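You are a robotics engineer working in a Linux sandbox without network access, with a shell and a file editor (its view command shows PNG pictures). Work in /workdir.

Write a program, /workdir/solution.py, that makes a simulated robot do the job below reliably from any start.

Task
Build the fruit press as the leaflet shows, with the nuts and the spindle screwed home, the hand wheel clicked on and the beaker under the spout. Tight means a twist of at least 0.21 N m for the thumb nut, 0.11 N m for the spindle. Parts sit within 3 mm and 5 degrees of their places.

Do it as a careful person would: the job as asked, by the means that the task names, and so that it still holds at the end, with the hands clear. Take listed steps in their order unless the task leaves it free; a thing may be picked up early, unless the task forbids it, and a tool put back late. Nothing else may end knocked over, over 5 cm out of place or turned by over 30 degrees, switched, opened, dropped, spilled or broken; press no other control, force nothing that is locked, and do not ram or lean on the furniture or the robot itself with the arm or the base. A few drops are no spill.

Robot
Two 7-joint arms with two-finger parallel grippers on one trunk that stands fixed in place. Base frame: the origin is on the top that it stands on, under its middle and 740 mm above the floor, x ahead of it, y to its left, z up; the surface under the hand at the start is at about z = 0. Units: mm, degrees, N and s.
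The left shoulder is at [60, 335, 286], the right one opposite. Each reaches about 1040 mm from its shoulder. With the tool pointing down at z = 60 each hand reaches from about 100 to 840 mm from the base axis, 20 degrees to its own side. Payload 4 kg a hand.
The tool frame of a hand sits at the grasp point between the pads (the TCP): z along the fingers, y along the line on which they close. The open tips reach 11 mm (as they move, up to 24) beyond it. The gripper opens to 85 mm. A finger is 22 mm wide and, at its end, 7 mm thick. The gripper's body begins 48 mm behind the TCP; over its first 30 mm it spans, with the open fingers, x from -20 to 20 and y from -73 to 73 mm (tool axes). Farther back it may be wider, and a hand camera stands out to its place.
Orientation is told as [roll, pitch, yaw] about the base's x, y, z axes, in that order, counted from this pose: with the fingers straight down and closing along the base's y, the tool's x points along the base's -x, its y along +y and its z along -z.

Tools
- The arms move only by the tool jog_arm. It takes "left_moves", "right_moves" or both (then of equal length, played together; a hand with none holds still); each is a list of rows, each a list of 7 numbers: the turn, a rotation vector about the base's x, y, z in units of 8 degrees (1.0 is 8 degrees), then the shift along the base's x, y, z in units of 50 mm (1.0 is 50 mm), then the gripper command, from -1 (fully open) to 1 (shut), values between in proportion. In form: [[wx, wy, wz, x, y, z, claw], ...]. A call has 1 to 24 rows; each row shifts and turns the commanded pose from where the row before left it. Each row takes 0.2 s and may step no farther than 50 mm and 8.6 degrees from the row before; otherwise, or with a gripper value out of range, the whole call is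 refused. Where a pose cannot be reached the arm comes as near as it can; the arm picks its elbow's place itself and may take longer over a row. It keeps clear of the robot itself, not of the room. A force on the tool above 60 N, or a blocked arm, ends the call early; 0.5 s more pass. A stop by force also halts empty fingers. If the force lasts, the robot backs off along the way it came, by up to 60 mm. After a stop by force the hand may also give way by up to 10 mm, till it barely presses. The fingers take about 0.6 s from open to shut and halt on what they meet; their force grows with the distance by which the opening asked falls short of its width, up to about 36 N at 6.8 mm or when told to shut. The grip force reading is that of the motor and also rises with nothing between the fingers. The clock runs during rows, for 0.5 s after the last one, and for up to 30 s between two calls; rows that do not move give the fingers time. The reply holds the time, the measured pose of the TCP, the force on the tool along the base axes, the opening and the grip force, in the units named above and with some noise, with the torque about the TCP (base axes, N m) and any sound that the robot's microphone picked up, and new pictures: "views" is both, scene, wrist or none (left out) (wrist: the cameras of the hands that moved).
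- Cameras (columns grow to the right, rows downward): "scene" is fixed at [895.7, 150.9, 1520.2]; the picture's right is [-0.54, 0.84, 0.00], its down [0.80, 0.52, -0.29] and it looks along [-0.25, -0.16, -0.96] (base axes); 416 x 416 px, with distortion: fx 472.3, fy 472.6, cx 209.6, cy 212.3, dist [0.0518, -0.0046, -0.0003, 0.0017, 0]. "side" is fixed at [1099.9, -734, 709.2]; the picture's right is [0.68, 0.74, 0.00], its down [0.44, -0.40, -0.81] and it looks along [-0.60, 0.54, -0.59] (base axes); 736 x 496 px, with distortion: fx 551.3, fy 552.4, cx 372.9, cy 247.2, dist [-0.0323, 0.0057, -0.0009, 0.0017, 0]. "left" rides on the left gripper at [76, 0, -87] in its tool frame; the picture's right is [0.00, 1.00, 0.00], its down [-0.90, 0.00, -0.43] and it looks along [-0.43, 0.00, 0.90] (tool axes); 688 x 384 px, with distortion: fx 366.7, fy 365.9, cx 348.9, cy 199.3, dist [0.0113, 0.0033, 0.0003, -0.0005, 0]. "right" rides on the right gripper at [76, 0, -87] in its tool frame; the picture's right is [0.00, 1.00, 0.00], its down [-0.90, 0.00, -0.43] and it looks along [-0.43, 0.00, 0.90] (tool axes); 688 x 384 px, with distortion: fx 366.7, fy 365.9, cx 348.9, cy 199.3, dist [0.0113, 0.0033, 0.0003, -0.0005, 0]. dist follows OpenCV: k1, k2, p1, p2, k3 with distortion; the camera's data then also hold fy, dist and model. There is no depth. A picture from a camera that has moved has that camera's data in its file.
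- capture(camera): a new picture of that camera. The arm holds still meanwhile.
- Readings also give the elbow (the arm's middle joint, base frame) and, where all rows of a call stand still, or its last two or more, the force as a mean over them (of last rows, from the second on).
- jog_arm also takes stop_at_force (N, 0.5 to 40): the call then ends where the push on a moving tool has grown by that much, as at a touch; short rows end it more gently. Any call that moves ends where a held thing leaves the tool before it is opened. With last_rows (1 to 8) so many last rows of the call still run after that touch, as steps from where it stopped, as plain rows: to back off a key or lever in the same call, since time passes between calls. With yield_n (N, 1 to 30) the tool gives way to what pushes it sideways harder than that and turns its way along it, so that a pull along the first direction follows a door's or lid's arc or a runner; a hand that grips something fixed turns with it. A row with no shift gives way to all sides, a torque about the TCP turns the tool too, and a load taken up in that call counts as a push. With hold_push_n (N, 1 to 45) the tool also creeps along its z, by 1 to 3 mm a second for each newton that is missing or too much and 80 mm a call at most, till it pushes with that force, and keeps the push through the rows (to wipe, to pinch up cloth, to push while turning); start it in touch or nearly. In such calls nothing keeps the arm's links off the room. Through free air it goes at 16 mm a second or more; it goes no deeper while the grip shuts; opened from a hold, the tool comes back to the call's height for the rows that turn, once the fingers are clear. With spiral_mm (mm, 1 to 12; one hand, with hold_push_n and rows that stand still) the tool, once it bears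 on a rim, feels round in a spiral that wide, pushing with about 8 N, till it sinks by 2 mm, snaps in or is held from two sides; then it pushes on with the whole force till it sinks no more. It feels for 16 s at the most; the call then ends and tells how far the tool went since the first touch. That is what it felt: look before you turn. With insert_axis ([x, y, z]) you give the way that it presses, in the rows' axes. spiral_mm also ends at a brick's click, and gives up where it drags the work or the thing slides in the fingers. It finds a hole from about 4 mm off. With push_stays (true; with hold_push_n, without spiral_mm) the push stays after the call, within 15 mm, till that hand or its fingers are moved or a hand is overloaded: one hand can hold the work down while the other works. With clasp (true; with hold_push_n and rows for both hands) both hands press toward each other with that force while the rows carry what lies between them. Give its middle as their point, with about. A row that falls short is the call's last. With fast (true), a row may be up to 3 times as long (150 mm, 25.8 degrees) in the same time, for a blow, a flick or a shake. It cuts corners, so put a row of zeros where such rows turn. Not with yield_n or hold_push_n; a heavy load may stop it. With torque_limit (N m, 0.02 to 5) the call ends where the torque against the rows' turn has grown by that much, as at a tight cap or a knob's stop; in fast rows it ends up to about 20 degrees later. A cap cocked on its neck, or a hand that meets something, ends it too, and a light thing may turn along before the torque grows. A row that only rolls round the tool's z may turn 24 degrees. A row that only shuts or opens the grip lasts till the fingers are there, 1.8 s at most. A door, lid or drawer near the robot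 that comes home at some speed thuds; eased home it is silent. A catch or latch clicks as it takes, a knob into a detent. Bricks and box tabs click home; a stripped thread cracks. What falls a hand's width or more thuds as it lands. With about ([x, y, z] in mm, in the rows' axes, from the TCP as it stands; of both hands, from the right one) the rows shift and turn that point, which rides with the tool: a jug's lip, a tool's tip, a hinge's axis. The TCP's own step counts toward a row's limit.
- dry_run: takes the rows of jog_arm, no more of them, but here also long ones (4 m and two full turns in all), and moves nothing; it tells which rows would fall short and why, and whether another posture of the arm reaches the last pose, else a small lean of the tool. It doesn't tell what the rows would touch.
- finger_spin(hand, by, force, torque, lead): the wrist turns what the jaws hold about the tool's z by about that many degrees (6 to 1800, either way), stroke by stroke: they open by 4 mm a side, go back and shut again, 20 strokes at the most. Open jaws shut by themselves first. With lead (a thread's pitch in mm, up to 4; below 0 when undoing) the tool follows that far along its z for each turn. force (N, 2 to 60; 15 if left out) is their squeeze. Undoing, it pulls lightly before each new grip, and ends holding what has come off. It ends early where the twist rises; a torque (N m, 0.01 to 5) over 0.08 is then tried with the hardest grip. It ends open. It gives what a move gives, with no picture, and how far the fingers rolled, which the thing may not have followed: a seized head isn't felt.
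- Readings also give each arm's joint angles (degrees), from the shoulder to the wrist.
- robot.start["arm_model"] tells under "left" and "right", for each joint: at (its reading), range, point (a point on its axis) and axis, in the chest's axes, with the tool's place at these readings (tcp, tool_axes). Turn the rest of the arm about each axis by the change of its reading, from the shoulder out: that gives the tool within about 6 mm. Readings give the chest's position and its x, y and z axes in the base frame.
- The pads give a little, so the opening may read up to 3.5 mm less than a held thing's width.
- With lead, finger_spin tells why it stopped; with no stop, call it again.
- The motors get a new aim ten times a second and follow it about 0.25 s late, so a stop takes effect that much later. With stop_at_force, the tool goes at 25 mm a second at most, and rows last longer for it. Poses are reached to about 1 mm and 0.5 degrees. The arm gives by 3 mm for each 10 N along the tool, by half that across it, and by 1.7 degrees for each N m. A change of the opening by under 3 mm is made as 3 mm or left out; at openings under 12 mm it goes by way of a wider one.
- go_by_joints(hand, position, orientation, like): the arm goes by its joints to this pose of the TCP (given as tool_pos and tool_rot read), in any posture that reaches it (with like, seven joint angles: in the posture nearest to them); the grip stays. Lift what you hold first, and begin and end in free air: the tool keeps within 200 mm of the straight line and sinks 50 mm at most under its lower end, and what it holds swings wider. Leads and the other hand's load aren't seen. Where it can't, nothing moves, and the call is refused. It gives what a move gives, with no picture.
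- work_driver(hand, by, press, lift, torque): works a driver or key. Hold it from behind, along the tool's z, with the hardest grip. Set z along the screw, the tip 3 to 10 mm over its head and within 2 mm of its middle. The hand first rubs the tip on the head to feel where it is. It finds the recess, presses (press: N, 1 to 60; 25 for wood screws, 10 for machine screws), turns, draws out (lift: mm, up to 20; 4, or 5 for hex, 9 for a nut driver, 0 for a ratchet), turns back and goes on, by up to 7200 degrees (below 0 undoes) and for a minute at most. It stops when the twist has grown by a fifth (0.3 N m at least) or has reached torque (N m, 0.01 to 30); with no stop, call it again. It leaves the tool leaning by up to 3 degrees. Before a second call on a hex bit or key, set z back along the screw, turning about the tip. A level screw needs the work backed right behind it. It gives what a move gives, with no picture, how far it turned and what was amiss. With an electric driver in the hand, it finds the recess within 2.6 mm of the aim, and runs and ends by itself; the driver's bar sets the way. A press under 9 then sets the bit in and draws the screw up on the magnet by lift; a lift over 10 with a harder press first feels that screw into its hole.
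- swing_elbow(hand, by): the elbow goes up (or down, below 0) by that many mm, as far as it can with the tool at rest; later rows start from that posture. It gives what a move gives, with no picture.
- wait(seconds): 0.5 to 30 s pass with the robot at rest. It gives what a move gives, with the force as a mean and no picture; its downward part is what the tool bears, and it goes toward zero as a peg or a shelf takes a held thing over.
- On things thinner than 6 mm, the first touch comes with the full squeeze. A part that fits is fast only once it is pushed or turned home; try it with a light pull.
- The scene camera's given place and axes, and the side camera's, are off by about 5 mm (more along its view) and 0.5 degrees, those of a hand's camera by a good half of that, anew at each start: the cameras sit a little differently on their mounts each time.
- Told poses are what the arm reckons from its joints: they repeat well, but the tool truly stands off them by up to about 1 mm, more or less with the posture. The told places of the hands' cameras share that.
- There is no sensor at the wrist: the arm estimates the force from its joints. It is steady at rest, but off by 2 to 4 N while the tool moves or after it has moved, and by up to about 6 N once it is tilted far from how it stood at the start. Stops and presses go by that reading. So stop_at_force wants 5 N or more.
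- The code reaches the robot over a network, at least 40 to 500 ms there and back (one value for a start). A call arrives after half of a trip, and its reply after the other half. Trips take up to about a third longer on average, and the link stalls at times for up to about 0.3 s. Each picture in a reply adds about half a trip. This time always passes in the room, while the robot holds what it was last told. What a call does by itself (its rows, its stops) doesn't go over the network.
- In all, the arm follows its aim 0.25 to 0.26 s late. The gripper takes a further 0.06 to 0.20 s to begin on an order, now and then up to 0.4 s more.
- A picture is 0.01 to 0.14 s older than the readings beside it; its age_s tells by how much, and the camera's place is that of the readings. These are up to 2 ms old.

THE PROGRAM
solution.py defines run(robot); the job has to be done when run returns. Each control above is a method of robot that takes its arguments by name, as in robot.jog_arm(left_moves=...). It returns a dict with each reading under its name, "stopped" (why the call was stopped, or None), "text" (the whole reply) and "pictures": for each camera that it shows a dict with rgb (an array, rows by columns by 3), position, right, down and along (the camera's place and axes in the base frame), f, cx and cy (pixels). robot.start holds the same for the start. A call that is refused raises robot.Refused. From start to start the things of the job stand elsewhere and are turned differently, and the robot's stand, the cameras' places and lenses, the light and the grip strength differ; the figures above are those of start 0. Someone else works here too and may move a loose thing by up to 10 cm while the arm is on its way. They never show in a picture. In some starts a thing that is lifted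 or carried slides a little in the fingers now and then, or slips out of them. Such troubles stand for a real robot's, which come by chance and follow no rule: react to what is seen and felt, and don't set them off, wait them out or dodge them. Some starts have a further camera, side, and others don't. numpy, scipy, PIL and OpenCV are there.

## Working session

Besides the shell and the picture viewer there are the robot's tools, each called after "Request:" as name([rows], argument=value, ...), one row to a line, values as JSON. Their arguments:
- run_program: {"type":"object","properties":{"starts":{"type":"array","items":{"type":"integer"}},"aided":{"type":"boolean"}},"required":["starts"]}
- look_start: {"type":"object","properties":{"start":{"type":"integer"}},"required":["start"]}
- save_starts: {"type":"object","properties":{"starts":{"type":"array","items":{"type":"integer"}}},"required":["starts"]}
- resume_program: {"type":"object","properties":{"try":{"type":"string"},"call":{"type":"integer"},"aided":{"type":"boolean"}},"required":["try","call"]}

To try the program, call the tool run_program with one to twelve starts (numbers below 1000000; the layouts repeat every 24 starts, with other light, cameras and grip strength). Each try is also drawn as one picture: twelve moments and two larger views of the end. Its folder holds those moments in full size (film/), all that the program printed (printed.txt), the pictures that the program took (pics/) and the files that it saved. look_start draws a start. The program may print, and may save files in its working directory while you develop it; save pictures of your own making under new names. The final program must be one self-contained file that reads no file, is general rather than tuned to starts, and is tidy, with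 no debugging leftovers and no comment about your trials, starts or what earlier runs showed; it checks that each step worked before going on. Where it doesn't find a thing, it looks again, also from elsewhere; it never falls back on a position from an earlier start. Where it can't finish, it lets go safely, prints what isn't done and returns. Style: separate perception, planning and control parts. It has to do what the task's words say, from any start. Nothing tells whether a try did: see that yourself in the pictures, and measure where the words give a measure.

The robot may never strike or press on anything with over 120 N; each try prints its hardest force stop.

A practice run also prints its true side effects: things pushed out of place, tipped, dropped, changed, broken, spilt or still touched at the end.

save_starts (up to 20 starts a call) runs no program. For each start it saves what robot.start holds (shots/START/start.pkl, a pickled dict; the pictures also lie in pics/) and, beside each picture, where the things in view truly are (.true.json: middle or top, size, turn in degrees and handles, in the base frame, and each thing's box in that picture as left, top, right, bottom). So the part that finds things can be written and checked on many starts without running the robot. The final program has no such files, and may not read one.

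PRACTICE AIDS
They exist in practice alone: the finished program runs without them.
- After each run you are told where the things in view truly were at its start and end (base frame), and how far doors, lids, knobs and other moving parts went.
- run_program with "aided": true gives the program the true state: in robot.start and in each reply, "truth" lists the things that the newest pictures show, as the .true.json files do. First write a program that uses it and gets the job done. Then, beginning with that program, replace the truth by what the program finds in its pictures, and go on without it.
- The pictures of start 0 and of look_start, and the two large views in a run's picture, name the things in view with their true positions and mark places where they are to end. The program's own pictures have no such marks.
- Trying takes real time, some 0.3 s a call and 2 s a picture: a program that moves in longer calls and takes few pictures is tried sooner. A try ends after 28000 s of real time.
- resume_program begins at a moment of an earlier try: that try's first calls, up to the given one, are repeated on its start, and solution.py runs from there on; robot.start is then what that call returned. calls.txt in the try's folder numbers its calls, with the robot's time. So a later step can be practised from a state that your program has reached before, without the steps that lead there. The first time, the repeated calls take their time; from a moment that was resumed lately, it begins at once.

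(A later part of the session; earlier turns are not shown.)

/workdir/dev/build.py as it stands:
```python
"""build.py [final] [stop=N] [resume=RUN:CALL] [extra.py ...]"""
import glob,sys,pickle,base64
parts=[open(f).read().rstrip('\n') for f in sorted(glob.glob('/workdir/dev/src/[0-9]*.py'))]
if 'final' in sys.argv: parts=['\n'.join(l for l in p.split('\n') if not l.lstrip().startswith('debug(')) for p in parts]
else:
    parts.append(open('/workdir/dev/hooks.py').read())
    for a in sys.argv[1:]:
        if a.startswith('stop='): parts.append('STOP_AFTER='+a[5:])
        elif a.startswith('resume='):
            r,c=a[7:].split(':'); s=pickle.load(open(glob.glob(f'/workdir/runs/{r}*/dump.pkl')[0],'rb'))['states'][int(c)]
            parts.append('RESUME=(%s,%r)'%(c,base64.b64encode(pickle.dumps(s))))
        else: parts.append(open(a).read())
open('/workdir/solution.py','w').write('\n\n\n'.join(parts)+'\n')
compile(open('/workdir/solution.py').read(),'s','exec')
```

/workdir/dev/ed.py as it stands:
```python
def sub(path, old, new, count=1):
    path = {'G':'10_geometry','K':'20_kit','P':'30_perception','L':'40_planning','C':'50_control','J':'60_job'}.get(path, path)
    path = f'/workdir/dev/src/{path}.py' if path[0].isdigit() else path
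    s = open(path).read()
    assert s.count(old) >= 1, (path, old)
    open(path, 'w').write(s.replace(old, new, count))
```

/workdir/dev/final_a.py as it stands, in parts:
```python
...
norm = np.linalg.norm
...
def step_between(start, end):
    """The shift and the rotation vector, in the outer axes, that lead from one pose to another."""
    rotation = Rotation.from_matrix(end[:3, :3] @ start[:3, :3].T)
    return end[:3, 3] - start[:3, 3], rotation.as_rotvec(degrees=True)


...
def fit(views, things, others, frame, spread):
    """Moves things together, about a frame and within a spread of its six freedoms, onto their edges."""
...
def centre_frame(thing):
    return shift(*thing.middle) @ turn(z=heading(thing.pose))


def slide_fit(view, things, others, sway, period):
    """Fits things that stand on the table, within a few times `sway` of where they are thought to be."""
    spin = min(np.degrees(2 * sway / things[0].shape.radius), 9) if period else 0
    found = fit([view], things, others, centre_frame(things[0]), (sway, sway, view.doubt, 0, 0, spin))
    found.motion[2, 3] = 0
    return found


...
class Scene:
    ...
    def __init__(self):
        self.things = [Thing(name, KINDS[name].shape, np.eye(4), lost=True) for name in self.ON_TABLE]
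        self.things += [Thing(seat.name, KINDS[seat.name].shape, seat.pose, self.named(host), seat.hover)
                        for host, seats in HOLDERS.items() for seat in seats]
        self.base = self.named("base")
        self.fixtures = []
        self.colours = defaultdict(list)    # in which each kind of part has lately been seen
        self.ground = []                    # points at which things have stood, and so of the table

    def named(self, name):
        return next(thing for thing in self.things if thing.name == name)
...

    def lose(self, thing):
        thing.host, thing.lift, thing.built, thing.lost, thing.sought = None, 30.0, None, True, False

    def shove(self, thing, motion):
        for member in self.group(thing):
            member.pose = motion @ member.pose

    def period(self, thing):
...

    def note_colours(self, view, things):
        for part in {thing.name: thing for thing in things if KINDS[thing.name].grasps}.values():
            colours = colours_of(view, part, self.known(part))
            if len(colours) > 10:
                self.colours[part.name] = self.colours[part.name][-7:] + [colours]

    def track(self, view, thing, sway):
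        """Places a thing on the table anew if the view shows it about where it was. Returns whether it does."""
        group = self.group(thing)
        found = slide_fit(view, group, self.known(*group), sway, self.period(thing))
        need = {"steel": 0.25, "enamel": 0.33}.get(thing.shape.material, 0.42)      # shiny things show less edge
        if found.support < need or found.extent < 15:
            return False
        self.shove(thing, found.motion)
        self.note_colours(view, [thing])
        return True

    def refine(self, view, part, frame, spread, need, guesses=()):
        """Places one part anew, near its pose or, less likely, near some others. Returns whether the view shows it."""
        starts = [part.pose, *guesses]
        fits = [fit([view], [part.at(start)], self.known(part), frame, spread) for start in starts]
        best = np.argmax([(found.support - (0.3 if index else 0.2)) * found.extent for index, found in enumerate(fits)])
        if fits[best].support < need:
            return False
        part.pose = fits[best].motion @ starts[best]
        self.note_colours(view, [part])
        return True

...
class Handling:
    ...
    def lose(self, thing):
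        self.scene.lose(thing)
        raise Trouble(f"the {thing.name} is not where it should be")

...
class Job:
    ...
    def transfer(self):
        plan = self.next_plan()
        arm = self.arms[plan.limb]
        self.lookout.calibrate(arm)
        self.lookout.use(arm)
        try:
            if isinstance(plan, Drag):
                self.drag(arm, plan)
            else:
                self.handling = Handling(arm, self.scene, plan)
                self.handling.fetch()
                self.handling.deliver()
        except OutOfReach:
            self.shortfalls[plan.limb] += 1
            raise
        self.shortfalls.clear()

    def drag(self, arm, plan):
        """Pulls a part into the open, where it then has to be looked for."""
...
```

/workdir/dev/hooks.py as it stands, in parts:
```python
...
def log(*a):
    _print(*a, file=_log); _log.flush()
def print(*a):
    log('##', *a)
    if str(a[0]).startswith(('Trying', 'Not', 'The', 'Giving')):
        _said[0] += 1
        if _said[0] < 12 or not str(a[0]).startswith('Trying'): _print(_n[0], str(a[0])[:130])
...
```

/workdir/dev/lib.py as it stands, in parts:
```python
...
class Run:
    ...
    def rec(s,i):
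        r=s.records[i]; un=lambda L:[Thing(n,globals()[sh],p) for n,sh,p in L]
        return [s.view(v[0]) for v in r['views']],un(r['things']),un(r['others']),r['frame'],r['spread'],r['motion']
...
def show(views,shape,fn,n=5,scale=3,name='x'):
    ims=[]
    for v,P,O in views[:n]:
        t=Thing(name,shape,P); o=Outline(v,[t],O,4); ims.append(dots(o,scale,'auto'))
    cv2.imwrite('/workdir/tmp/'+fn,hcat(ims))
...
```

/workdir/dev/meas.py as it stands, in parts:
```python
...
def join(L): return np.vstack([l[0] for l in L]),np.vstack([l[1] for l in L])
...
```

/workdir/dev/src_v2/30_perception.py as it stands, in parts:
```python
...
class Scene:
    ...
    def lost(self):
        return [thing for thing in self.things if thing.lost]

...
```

View /tmp/a.png

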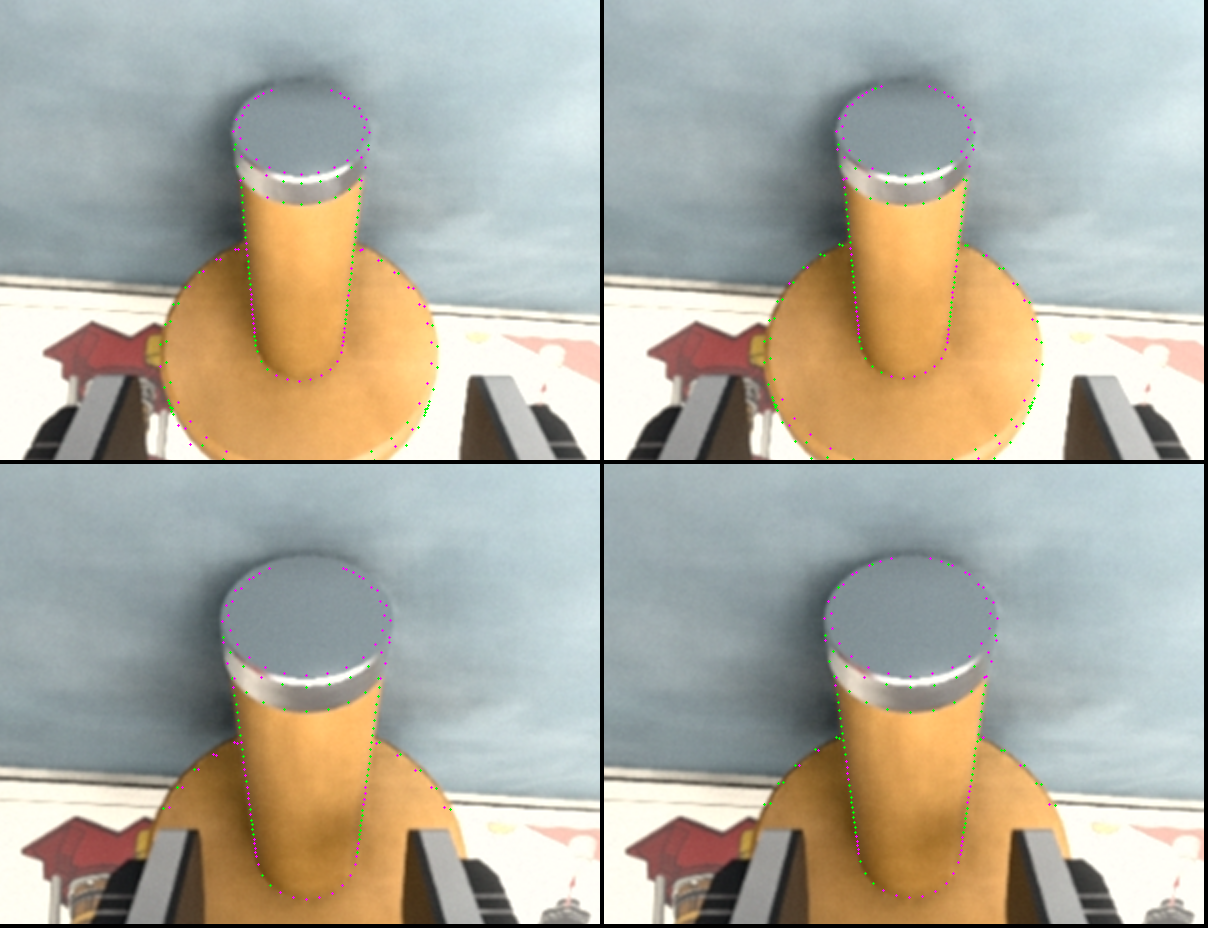

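```bash
cd /workdir/runs/022_start124; grep -n -v jog_arm calls.txt | cut -d: -f2 | tr '\n' ';'; echo; python3 - <<'EOF'
import cv2,numpy as np,json,glob
fs=sorted(glob.glob('pics/*t.png'))
fs=[f for f in fs if int(f[5:8])>270]
print(len(fs))
ims=[]
for f in fs[:48]:
    im=cv2.resize(cv2.imread(f)[:,100:600],None,fx=.44,fy=.44,interpolation=cv2.INTER_AREA); cv2.putText(im,f[5:10],(5,15),0,.5,(0,0,255),2); ims.append(im)
cv2.imwrite('/tmp/a.png',np.vstack([np.hstack(ims[i:i+8]) for i in range(0,48,8)]))
EOF
```

```text
8 20.3 s go_by_joints;9 20.4 s capture;290 815.4 s swing_elbow;363 1023.7 s finger_spin;365 1027.2 s finger_spin;367 1030.6 s finger_spin;385 1160.4 s finger_spin;386 1223.7 s finger_spin;387 1275.8 s finger_spin;395 1321.0 s finger_spin;397 1383.5 s finger_spin;398 1461.7 s finger_spin;399 1468.6 s finger_spin;416 1539.7 s finger_spin;418 1601.9 s finger_spin;419 1661.7 s finger_spin;420 1687.8 s finger_spin;421 1694.2 s finger_spin;441 1773.5 s finger_spin;443 1835.7 s finger_spin;444 1914.6 s finger_spin;445 1928.0 s finger_spin;
61
```

View /tmp/a.png

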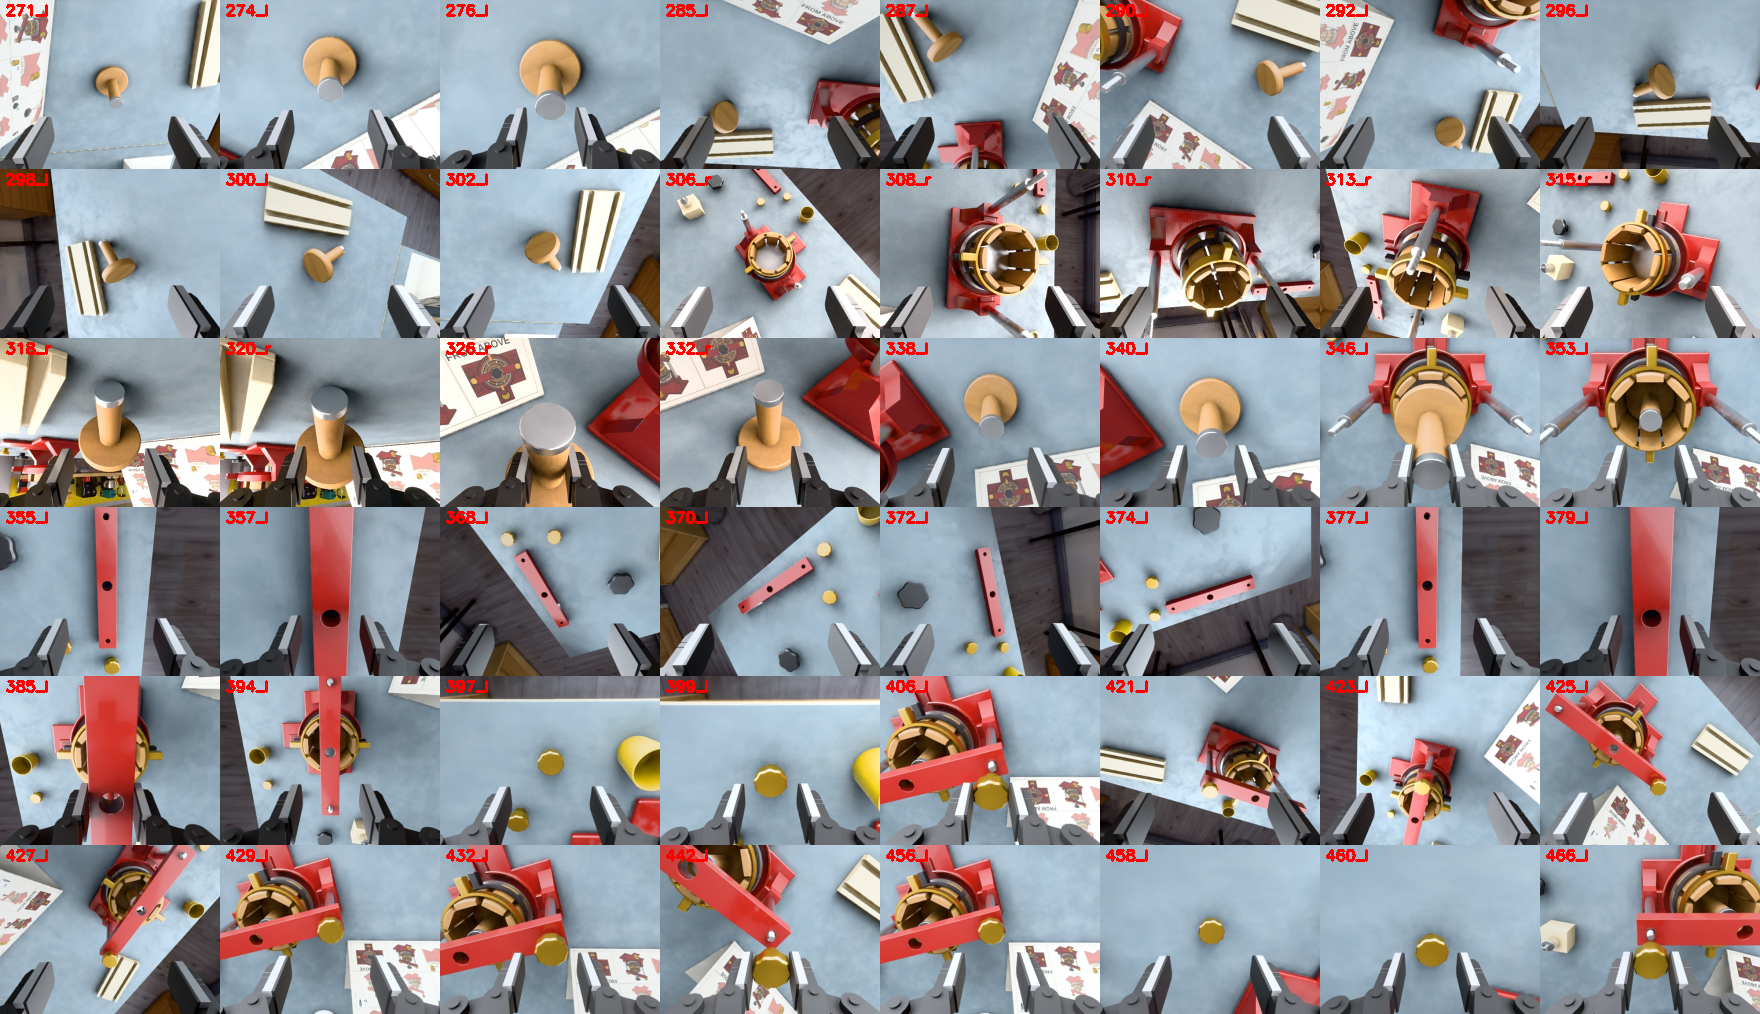

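```bash
cd /workdir/dev; cat > t79.py <<'EOF'
from lib import *
for d in sorted(glob.glob('/workdir/runs/01[3-8]_*')+glob.glob('/workdir/runs/02[01]_*')):
    if not os.path.exists(d+'/dump.pkl'): continue
    R=Run(d.split('/')[-1]); out=[]
    for i,r in enumerate(R.records):
        n,sh,P=r['things'][0]; sp=r['spread']
        if len(r['views'])==1 and r['views'][0][3] is not None and P[2,2]<.99 and sp[3]==0 and sp[0] in (2,5) and n!='leaflet':
            V,T,O,fr,sp,mo=R.rec(i); a=fit(V,T,O,fr,sp); b=fit(V,T,O,fr,(sp[0],sp[1],.6,.8,.8,sp[5]))
            o,rot=step_between(a.motion@fr,b.motion@fr)
            out.append('%s%d %.2f>%.2f d%.1f z%.1f r%.1f'%(n[:4],sp[0],a.support,b.support,norm(o[:2]),o[2],norm(rot)))
    if out: print(d[-11:],' | '.join(out[:8]),flush=True)
EOF
OMP_NUM_THREADS=1 python3 t79.py
```

```text
015_start49 stav5 0.65>0.70 d0.6 z0.7 r0.6 | stav2 0.55>0.73 d0.5 z1.5 r0.4 | stav5 0.71>0.77 d0.0 z1.0 r0.1 | stav2 0.66>0.85 d0.0 z1.5 r0.3 | stav5 0.70>0.77 d0.7 z1.4 r1.5 | stav2 0.65>0.77 d1.2 z1.2 r1.7 | stav5 0.00>0.00 d0.1 z0.0 r0.1 | stav5 0.65>0.72 d0.3 z1.0 r0.5
015_start50 stav5 0.70>0.88 d0.3 z1.7 r0.3 | stav2 0.53>0.83 d0.5 z2.0 r0.7 | stav5 0.75>0.79 d0.2 z-0.1 r1.3 | stav2 0.75>0.76 d0.1 z-0.3 r1.3
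015_start51 stav5 0.80>0.85 d0.7 z1.1 r0.1 | stav2 0.69>0.79 d0.4 z1.0 r1.0 | stav5 0.71>0.73 d0.0 z-0.2 r1.0 | stav2 0.66>0.67 d0.1 z-0.0 r0.3
015_start52 stav5 0.66>0.65 d0.2 z-0.2 r0.7 | stav2 0.65>0.67 d0.1 z0.4 r0.5 | nut5 0.74>0.75 d0.1 z0.1 r0.2 | nut2 0.61>0.61 d0.1 z0.1 r0.1
015_start53 stav5 0.61>0.76 d1.6 z0.7 r2.3 | stav2 0.63>0.64 d0.3 z-0.4 r0.5 | stav5 0.79>0.82 d0.2 z0.5 r0.7 | stav2 0.78>0.82 d0.2 z0.6 r1.0 | stav5 0.78>0.83 d0.3 z0.7 r1.0 | stav2 0.80>0.84 d0.2 z0.7 r1.1 | stav5 0.81>0.85 d0.8 z0.4 r0.5 | stav2 0.82>0.88 d0.9 z0.4 r0.5
015_start54 stav5 0.84>0.89 d1.2 z0.5 r1.8 | stav2 0.74>0.77 d1.7 z0.5 r2.2 | stav5 0.63>0.82 d1.7 z1.0 r1.3 | stav2 0.54>0.81 d1.5 z0.7 r1.3 | spin5 0.41>0.42 d0.4 z-0.0 r0.6 | spin2 0.43>0.46 d0.1 z0.4 r0.7
015_start55 stav5 0.50>0.74 d1.4 z0.6 r10.5 | stav2 0.47>0.71 d1.6 z0.3 r9.9 | nut5 0.74>0.79 d1.5 z0.9 r4.4 | nut2 0.54>0.77 d2.4 z1.2 r5.9
015_start56 stav5 0.75>0.74 d0.4 z-0.2 r0.2 | stav2 0.67>0.70 d0.2 z-0.1 r0.3
015_start57 stav5 0.75>0.77 d0.2 z-0.1 r0.9 | stav2 0.81>0.86 d0.2 z-0.3 r0.9 | stav5 0.74>0.68 d0.1 z-0.3 r0.8 | stav2 0.77>0.73 d0.2 z-0.6 r0.9 | stav5 0.63>0.74 d0.7 z-0.5 r2.4 | stav2 0.70>0.76 d0.5 z-0.6 r1.6
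015_start66 stav5 0.55>0.66 d2.3 z1.3 r0.8 | stav2 0.52>0.65 d0.6 z1.3 r0.6 | stav5 0.69>0.83 d1.6 z1.0 r0.6 | stav2 0.52>0.77 d1.7 z0.8 r1.0
016_start75 nut5 0.67>0.67 d0.1 z0.1 r0.2 | nut2 0.44>0.48 d0.4 z0.3 r2.3
016_start78 nut5 0.63>0.67 d0.3 z0.2 r1.6 | nut2 0.57>0.71 d0.9 z0.4 r1.7 | nut5 0.78>0.73 d0.3 z-0.0 r3.2 | nut2 0.67>0.68 d0.8 z-0.3 r1.1 | nut5 0.74>0.73 d0.3 z-0.2 r0.5 | nut2 0.67>0.68 d0.3 z0.1 r1.2 | nut5 0.71>0.71 d0.1 z-0.1 r0.1 | nut2 0.59>0.59 d0.4 z0.1 r0.5
```

```bash
cd /workdir/dev; cat > e12.py <<'EOF'
from ed import sub
sub('P', '''    """Fits things that stand on the table, within a few times `sway` of where they are thought to be."""
    spin = min(np.degrees(2 * sway / things[0].shape.radius), 9) if period else 0
''', '''    """Fits things that stand or lie on the table, within a few times `sway` of where they are thought to be."""
    spin = min(np.degrees(2 * sway / things[0].shape.radius), 9) if period else 0
    if things[0].fallen:
        return fit([view], things, others, centre_frame(things[0]), (sway, sway, 0.6, 0.8, 0.8, spin))
''')
sub('P', '''        self.ground = []                    # points at which things have stood, and so of the table
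''', '''        self.ground = []                    # points at which things have stood, and so of the table
        self.misses = Counter()             # of each thing by a close look, since the last transfer that went well
''')
sub('P', '''    def note_colours(self, view, things):
''', '''    def strictness(self, thing):
        """Of a thing that keeps being missed at close range and then found again, less has to show."""
        return np.clip(1.2 - 0.2 * self.misses[thing], 0.6, 1.0)

    def note_colours(self, view, things):
''')
sub('P', '''        if found.support < need or found.extent < 15:''', '''        if found.support < need * self.strictness(thing) or found.extent < 15:''')
sub('P', '''        if fits[best].support < need:''', '''        if fits[best].support < need * self.strictness(part):''')
sub('J', '''    def lose(self, thing):
        self.scene.lose(thing)
''', '''    def lose(self, thing):
        """Gives up on a thing that a look has missed; if it is missed again, on this side of it too."""
        self.scene.lose(thing)
        self.scene.misses[thing] += 1
        if self.scene.misses[thing] > 2:
            self.arm.limb.shunned.append(self.arm.aim)
''')
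sub('J', '''        self.shortfalls.clear()
''', '''        self.shortfalls.clear()
        self.scene.misses.clear()
''')
sub('J', '''"""Gives up on a thing that a look has missed; if it is missed again, on this side of it too."""''',
 '''"""Takes a thing that a look has missed for lost. A side from which it keeps being missed is shunned."""''')
EOF
python3 e12.py; OMP_NUM_THREADS=1 python3 t78.py; grep -n "class Thing" -A3 src/10_geometry.py | head; grep -n "strictness" src/*
```

```text
(-1.31 1.53 -0.36 | -0.26 0.06 -0.03) (493.62 242.67 0.00 | 0.00 0.00 12.79)
(0.16 -1.80 2.99 | -0.13 0.35 -0.01) (493.06 242.46 -0.00 | 0.00 0.00 12.67)
leaf 0.8121621471584165
0.6863857768969172 475.4868793352018 [403.5   -7.26  26.69] 108.33604824835543 -1.9099641258001583
347 slide 0.6045776914758391 192.71864147492533 (2.17 -0.18 -0.20 | -0.00 1.07 -0.22)
   free 0.604307324230592 (-0.03 -0.00 -0.00 | -0.00 0.03 -0.00)
349 slide 0.5457487447754342 158.02172322546272 (-0.62 0.07 0.44 | 0.03 -0.02 0.08)
   free 0.5430264961784463 (-0.05 -0.00 0.01 | 0.04 0.00 0.01)
251:class Thing:
252-    name: str
253-    shape: Shape
254-    pose: np.ndarray
src/30_perception.py:664:    def strictness(self, thing):
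src/30_perception.py:679:        if found.support < need * self.strictness(thing) or found.extent < 15:
src/30_perception.py:690:        if fits[best].support < need * self.strictness(part):
```

```bash
cd /workdir/dev; cat ex8.py; cat ex9.py | head -40; cd ../runs; for d in 01[0-5]_*; do echo "$d: $(grep -e 'DROP' $d/log.txt | cut -c1-40 | awk '{print $3}' | tr '\n' ' ' | cut -c1-110) | $(grep -e Giving -e 'built' $d/printed.txt | cut -c1-80 | tr '\n' ' ')"; done
```

```text
# ---- development only: drops parts on purpose
_drop = dict(k=None, steps=None, rng=None, jam=None)
_follow = Arm.follow
def _follow_and_drop(self, poses, **o):
    if self.load and _drop['k'] is not None:
        k = _drop['k']
        if k < len(poses):
            _drop['k'] = None
            if k > 5: _follow(self, poses[:k - 4], **o); poses = poses[k - 4:]; k = 4
            chain = [self.aim] + poses[:k + 3]; rows = []; width = self.opening
            for i, (a, b) in enumerate(zip(chain, chain[1:])):
                off, r = step_between(a, b); off = off * min(1, 49.8 / max(norm(off), 1e-9)); r = r * min(1, 8.55 / max(norm(r), 1e-9))
                rows.append([*(r / 8), *(off / 50), 1 if i < k else 1 - 2 * min(width + 9, 85) / 85])
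            rows += [[0] * 6 + [rows[-1][6]]] * 2
            self.link.call('jog_arm', **{self.side + '_moves': np.round(rows, 5).tolist()})
            for pose in chain: self.yaw = self.stance_of(pose)[5]
            self.aim = self.tool; self.asked = 0; self.hold()
            log('DROP', self.load.name, (self.tool @ self.load.pose)[:3, 3])
            return 'a drop was injected'
        _drop['k'] -= len(poses)
    return _follow(self, poses, **o)
Arm.follow = _follow_and_drop
_fetch = Handling.fetch
def _fetch_and_arm(self):
    if _drop['rng'] is None:
        rng = _drop['rng'] = np.random.default_rng(int(self.scene.base.pose[0, 3] * 100))
        _drop['steps'] = set(rng.permutation(8)[:DROPS[0]].tolist()) | set((8 + rng.permutation(9)[:DROPS[1]]).tolist()); _drop['jam'] = rng.choice([12, 13, 14, 0, 0, 0])
        log('DROPS', sorted(_drop['steps']), 'jam', _drop['jam'])
    step = STEPS.index(self.scene.open_steps()[0]); _drop['k'] = None
    if self.plan.host is self.scene.base and step in _drop['steps']:
        _drop['steps'].discard(step); _drop['k'] = int(_drop['rng'].integers(3, 48))
    _fetch(self)
Handling.fetch = _fetch_and_arm
_screw = Handling.screw
def _screw_and_jam(self):
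    _drop['k'] = None
    if STEPS.index(self.scene.open_steps()[0]) == _drop['jam']:
        _drop['jam'] = None; self.arm.load, self.part.pose = None, self.plan.target(self.seat.thread)
        self.arm.spin(480, self.seat.pitch, 0.3); raise Trouble('a jam was injected')
    _screw(self)
Handling.screw = _screw_and_jam
_build = Job.build
def _build_on(self):
    self.ACTIONS = 14
    for _ in range(4):
        try: return _build(self)
        except Failure as e:
            print('Giving up on a step:', e); self.leave(); S = self.scene; step = S.open_steps()[0]; Lookout.begin = lambda self: None
            if step.name in ('beam', 'spindle'): return
            part = min((t for t in S.things if t.name == step.name and not t.built), key=lambda t: (not t.lost, not t.fallen))
            if not part.lost: S.fixtures.append(replace(part))
            part.pose, part.host, part.built, part.lost = S.base.pose @ step.pose, S.base, step, False
Job.build = _build_on
DROPS = 2, 4
def run(robot):
    job = Job(robot); link = job.lookout.link
    for arm in job.lookout.arms:
        arm.sail([arm.limb.raised(arm.stance, 400)])
    for arm, other in (job.lookout.arms, job.lookout.arms[::-1]):
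        other.travel(other.parking, obstacles_in(job.scene))
        arm.sail([np.r_[300, 100 * arm.sign, 300, 0, 0, arm.limb.stance(pose_of([300, 100*arm.sign, 300, 0, 0, 0]))[5]]])
        for x, y in ((91, 95), (130, 0), (100, 0), (60, 100), (160, 60)):
            for yaw in range(-180, 180, 30):
                top = arm.limb.stance(pose_of([x, y, 200, 0, 0, yaw])); low = top.copy(); low[2] = 58
                mid = (arm.stance + top) / 2
                chain = [arm.aim, pose_of(mid), pose_of(top), pose_of(low)]
                rows = [[*(r / 8), *(o / 50), -0.0] for o, r in (step_between(a, b) for a, b in zip(chain, chain[1:]))]
                try: t = robot.dry_run(**{arm.side + '_moves': np.round(rows, 4).tolist()})['text']
                except Exception as e: t = repr(e)
                log(arm.side, x, y, yaw, np.round(arm.limb.posture(pose_of(low))), t.replace('\n', ' | ')[:420])
010_start3:  | 
011_start3:  | 
012_start3:  | 
013_start24:  | built 0 calls 119 real 1057 cpu 378 
013_start25:  | built 17 calls 326 real 2236 cpu 103 
013_start26:  | built 17 calls 356 real 2381 cpu 112 
013_start28:  | built 0 calls 76 real 547 cpu 146 
013_start29:  | built 16 calls 391 real 2656 cpu 260 
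013_start30:  | built 17 calls 328 real 2375 cpu 112 
013_start31:  | built 13 calls 299 real 1549 cpu 125 
013_start32:  | built 17 calls 343 real 2258 cpu 119 
014_start24: [ [ [378.3 hoop [415.4 [ [ [  | built 3 calls 277 real 1229 cpu 90 
014_start28: [588.3 [486.3 [741.3 [537.3 [741.6 hoop [647.5 [617.3  | built 2 calls 238 real 994 cpu 93 
014_start33: [668.1 [586. [520.9 [740.1 [665.1 [489.4 [609.7 [600.3 [534.  | built 2 calls 252 real 972 cpu 94 
014_start34: [495.4 [651.2 [605.1 [683. [465.5 [733. [499.3 [574.1 hoop  | built 2 calls 248 real 1057 cpu 92 
014_start35: [557.7 [516. [552.5 [734.6 [669.9 [585.7 [526.9 [534.8  | built 3 calls 249 real 1055 cpu 94 
014_start36: [ [572.8 [648.2 [574.4 [618. [567.7 [712.1 [608. [600.8 [438.4 [734.4  | built 1 calls 265 real 988 cpu 88 
014_start37: [ [650.4 [591.2 [717.8 [658. [504.2 [502.4  | built 4 calls 246 real 972 cpu 94 
014_start38: [723.5 [517.4 [646.6 [477.4 [656.3 [753.  | built 1 calls 205 real 872 cpu 89 
014_start39: [683.8 [569.7 [644.7 [664.8 [627.1 [643.8 [591.6 [  | built 3 calls 248 real 1126 cpu 94 
014_start40: [638.4 [673.9 hoop [649.1 [ [668.3 [587.7 [531.2  | built 4 calls 258 real 1227 cpu 94 
014_start41: [520.5 [689.8 [576.3 [711.3 [530.4 [655.7 [560.7 [602.5 [506.1 [617.3  | built 2 calls 265 real 1234 cpu 98 
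014_start42: [441.2 [691.9 [494.2 hoop [511. [658.6 [500.4 [614.3  | built 4 calls 256 real 1108 cpu 96 
015_start48: 7, [ [ [ [329.6  | 336 Giving up on a step: built 12 calls 463 real 2949 cpu 487 
015_start49: 7, [ [491.9 hoop [565.8 [538.5  | 322 Giving up on a step: 607 The press is built. built 17 calls 607 real 5737 cpu 507 
015_start50: 6, [574.8 [663.4 [601.2  | 264 Giving up on a step: built 12 calls 592 real 2668 cpu 390 
015_start51: 2, [ [627.3 hoop [747.4 [629.9 [737.4  | built 16 calls 538 real 4576 cpu 354 
015_start52: 6, [728.3 [667. hoop [679.2  | 694 Giving up on a step: built 14 calls 697 real 8016 cpu 475 
015_start53: 6, [637.8 [604. [487. [653.2  | built 13 calls 520 real 3329 cpu 502 
015_start54: 4, [532.5 [567.2 [701.2 [533.4 [531.9 [631.9  | built 15 calls 563 real 5107 cpu 429 
015_start55: 7, [683.9 [485.3 [584.8  | 255 Giving up on a step: 447 Giving up on a step: built 13 calls 701 real 6161 cpu 1423 
015_start56: 6, [650.7 [496.5  | 392 Giving up on a step: 730 Giving up on a step: 942 Giving up on a step: 1072 Giving up on a step: built 7 calls 1073 real 5451 cpu 1120 
015_start57: 7, [510.1 [683.7 hoop [722.4 [630.7  | built 12 calls 428 real 2558 cpu 387 
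015_start65: 7, [573.1 hoop hoop [516. [552.7  | 284 Giving up on a step: 448 Giving up on a step: 819 Giving up on a step: built 13 calls 942 real 7384 cpu 906 
015_start66: 7, [745.2 [528.8 hoop [ [659.4 [499.4  | built 16 calls 597 real 6179 cpu 424 
```

```bash
cd /workdir/dev; python3 - <<'EOF'
s=open('ex8.py').read()
s=s.replace("_drop['jam'] = rng.choice([12, 13, 14, 0, 0, 0])","_drop['jam'] = 0").replace("DROPS = 2, 4","DROPS = 0, 3").replace("self.ACTIONS = 14","self.ACTIONS = 16")
s+='''
_t0 = _time.time(); _adv2 = Job.advance
def _capped(self):
    if _time.time() - _t0 > 5600: log('CAPPED'); raise SystemExit
    return _adv2(self)
Job.advance = _capped
'''
open('ex10.py','w').write(s)
EOF
OMP_NUM_THREADS=1 python3 fake.py 5; python3 build.py ex10.py
```

```text
5 UNWIND cal5:base stLe20 stLe10 stLe10 stL12 stL6 stL6 stL0 stL0 blL6 brL6 plL0 beL8 nuL0 nuL0 spL0 whL0 beL17 | calls 233 t 576 [721. 108. 128.] cpu 34
```

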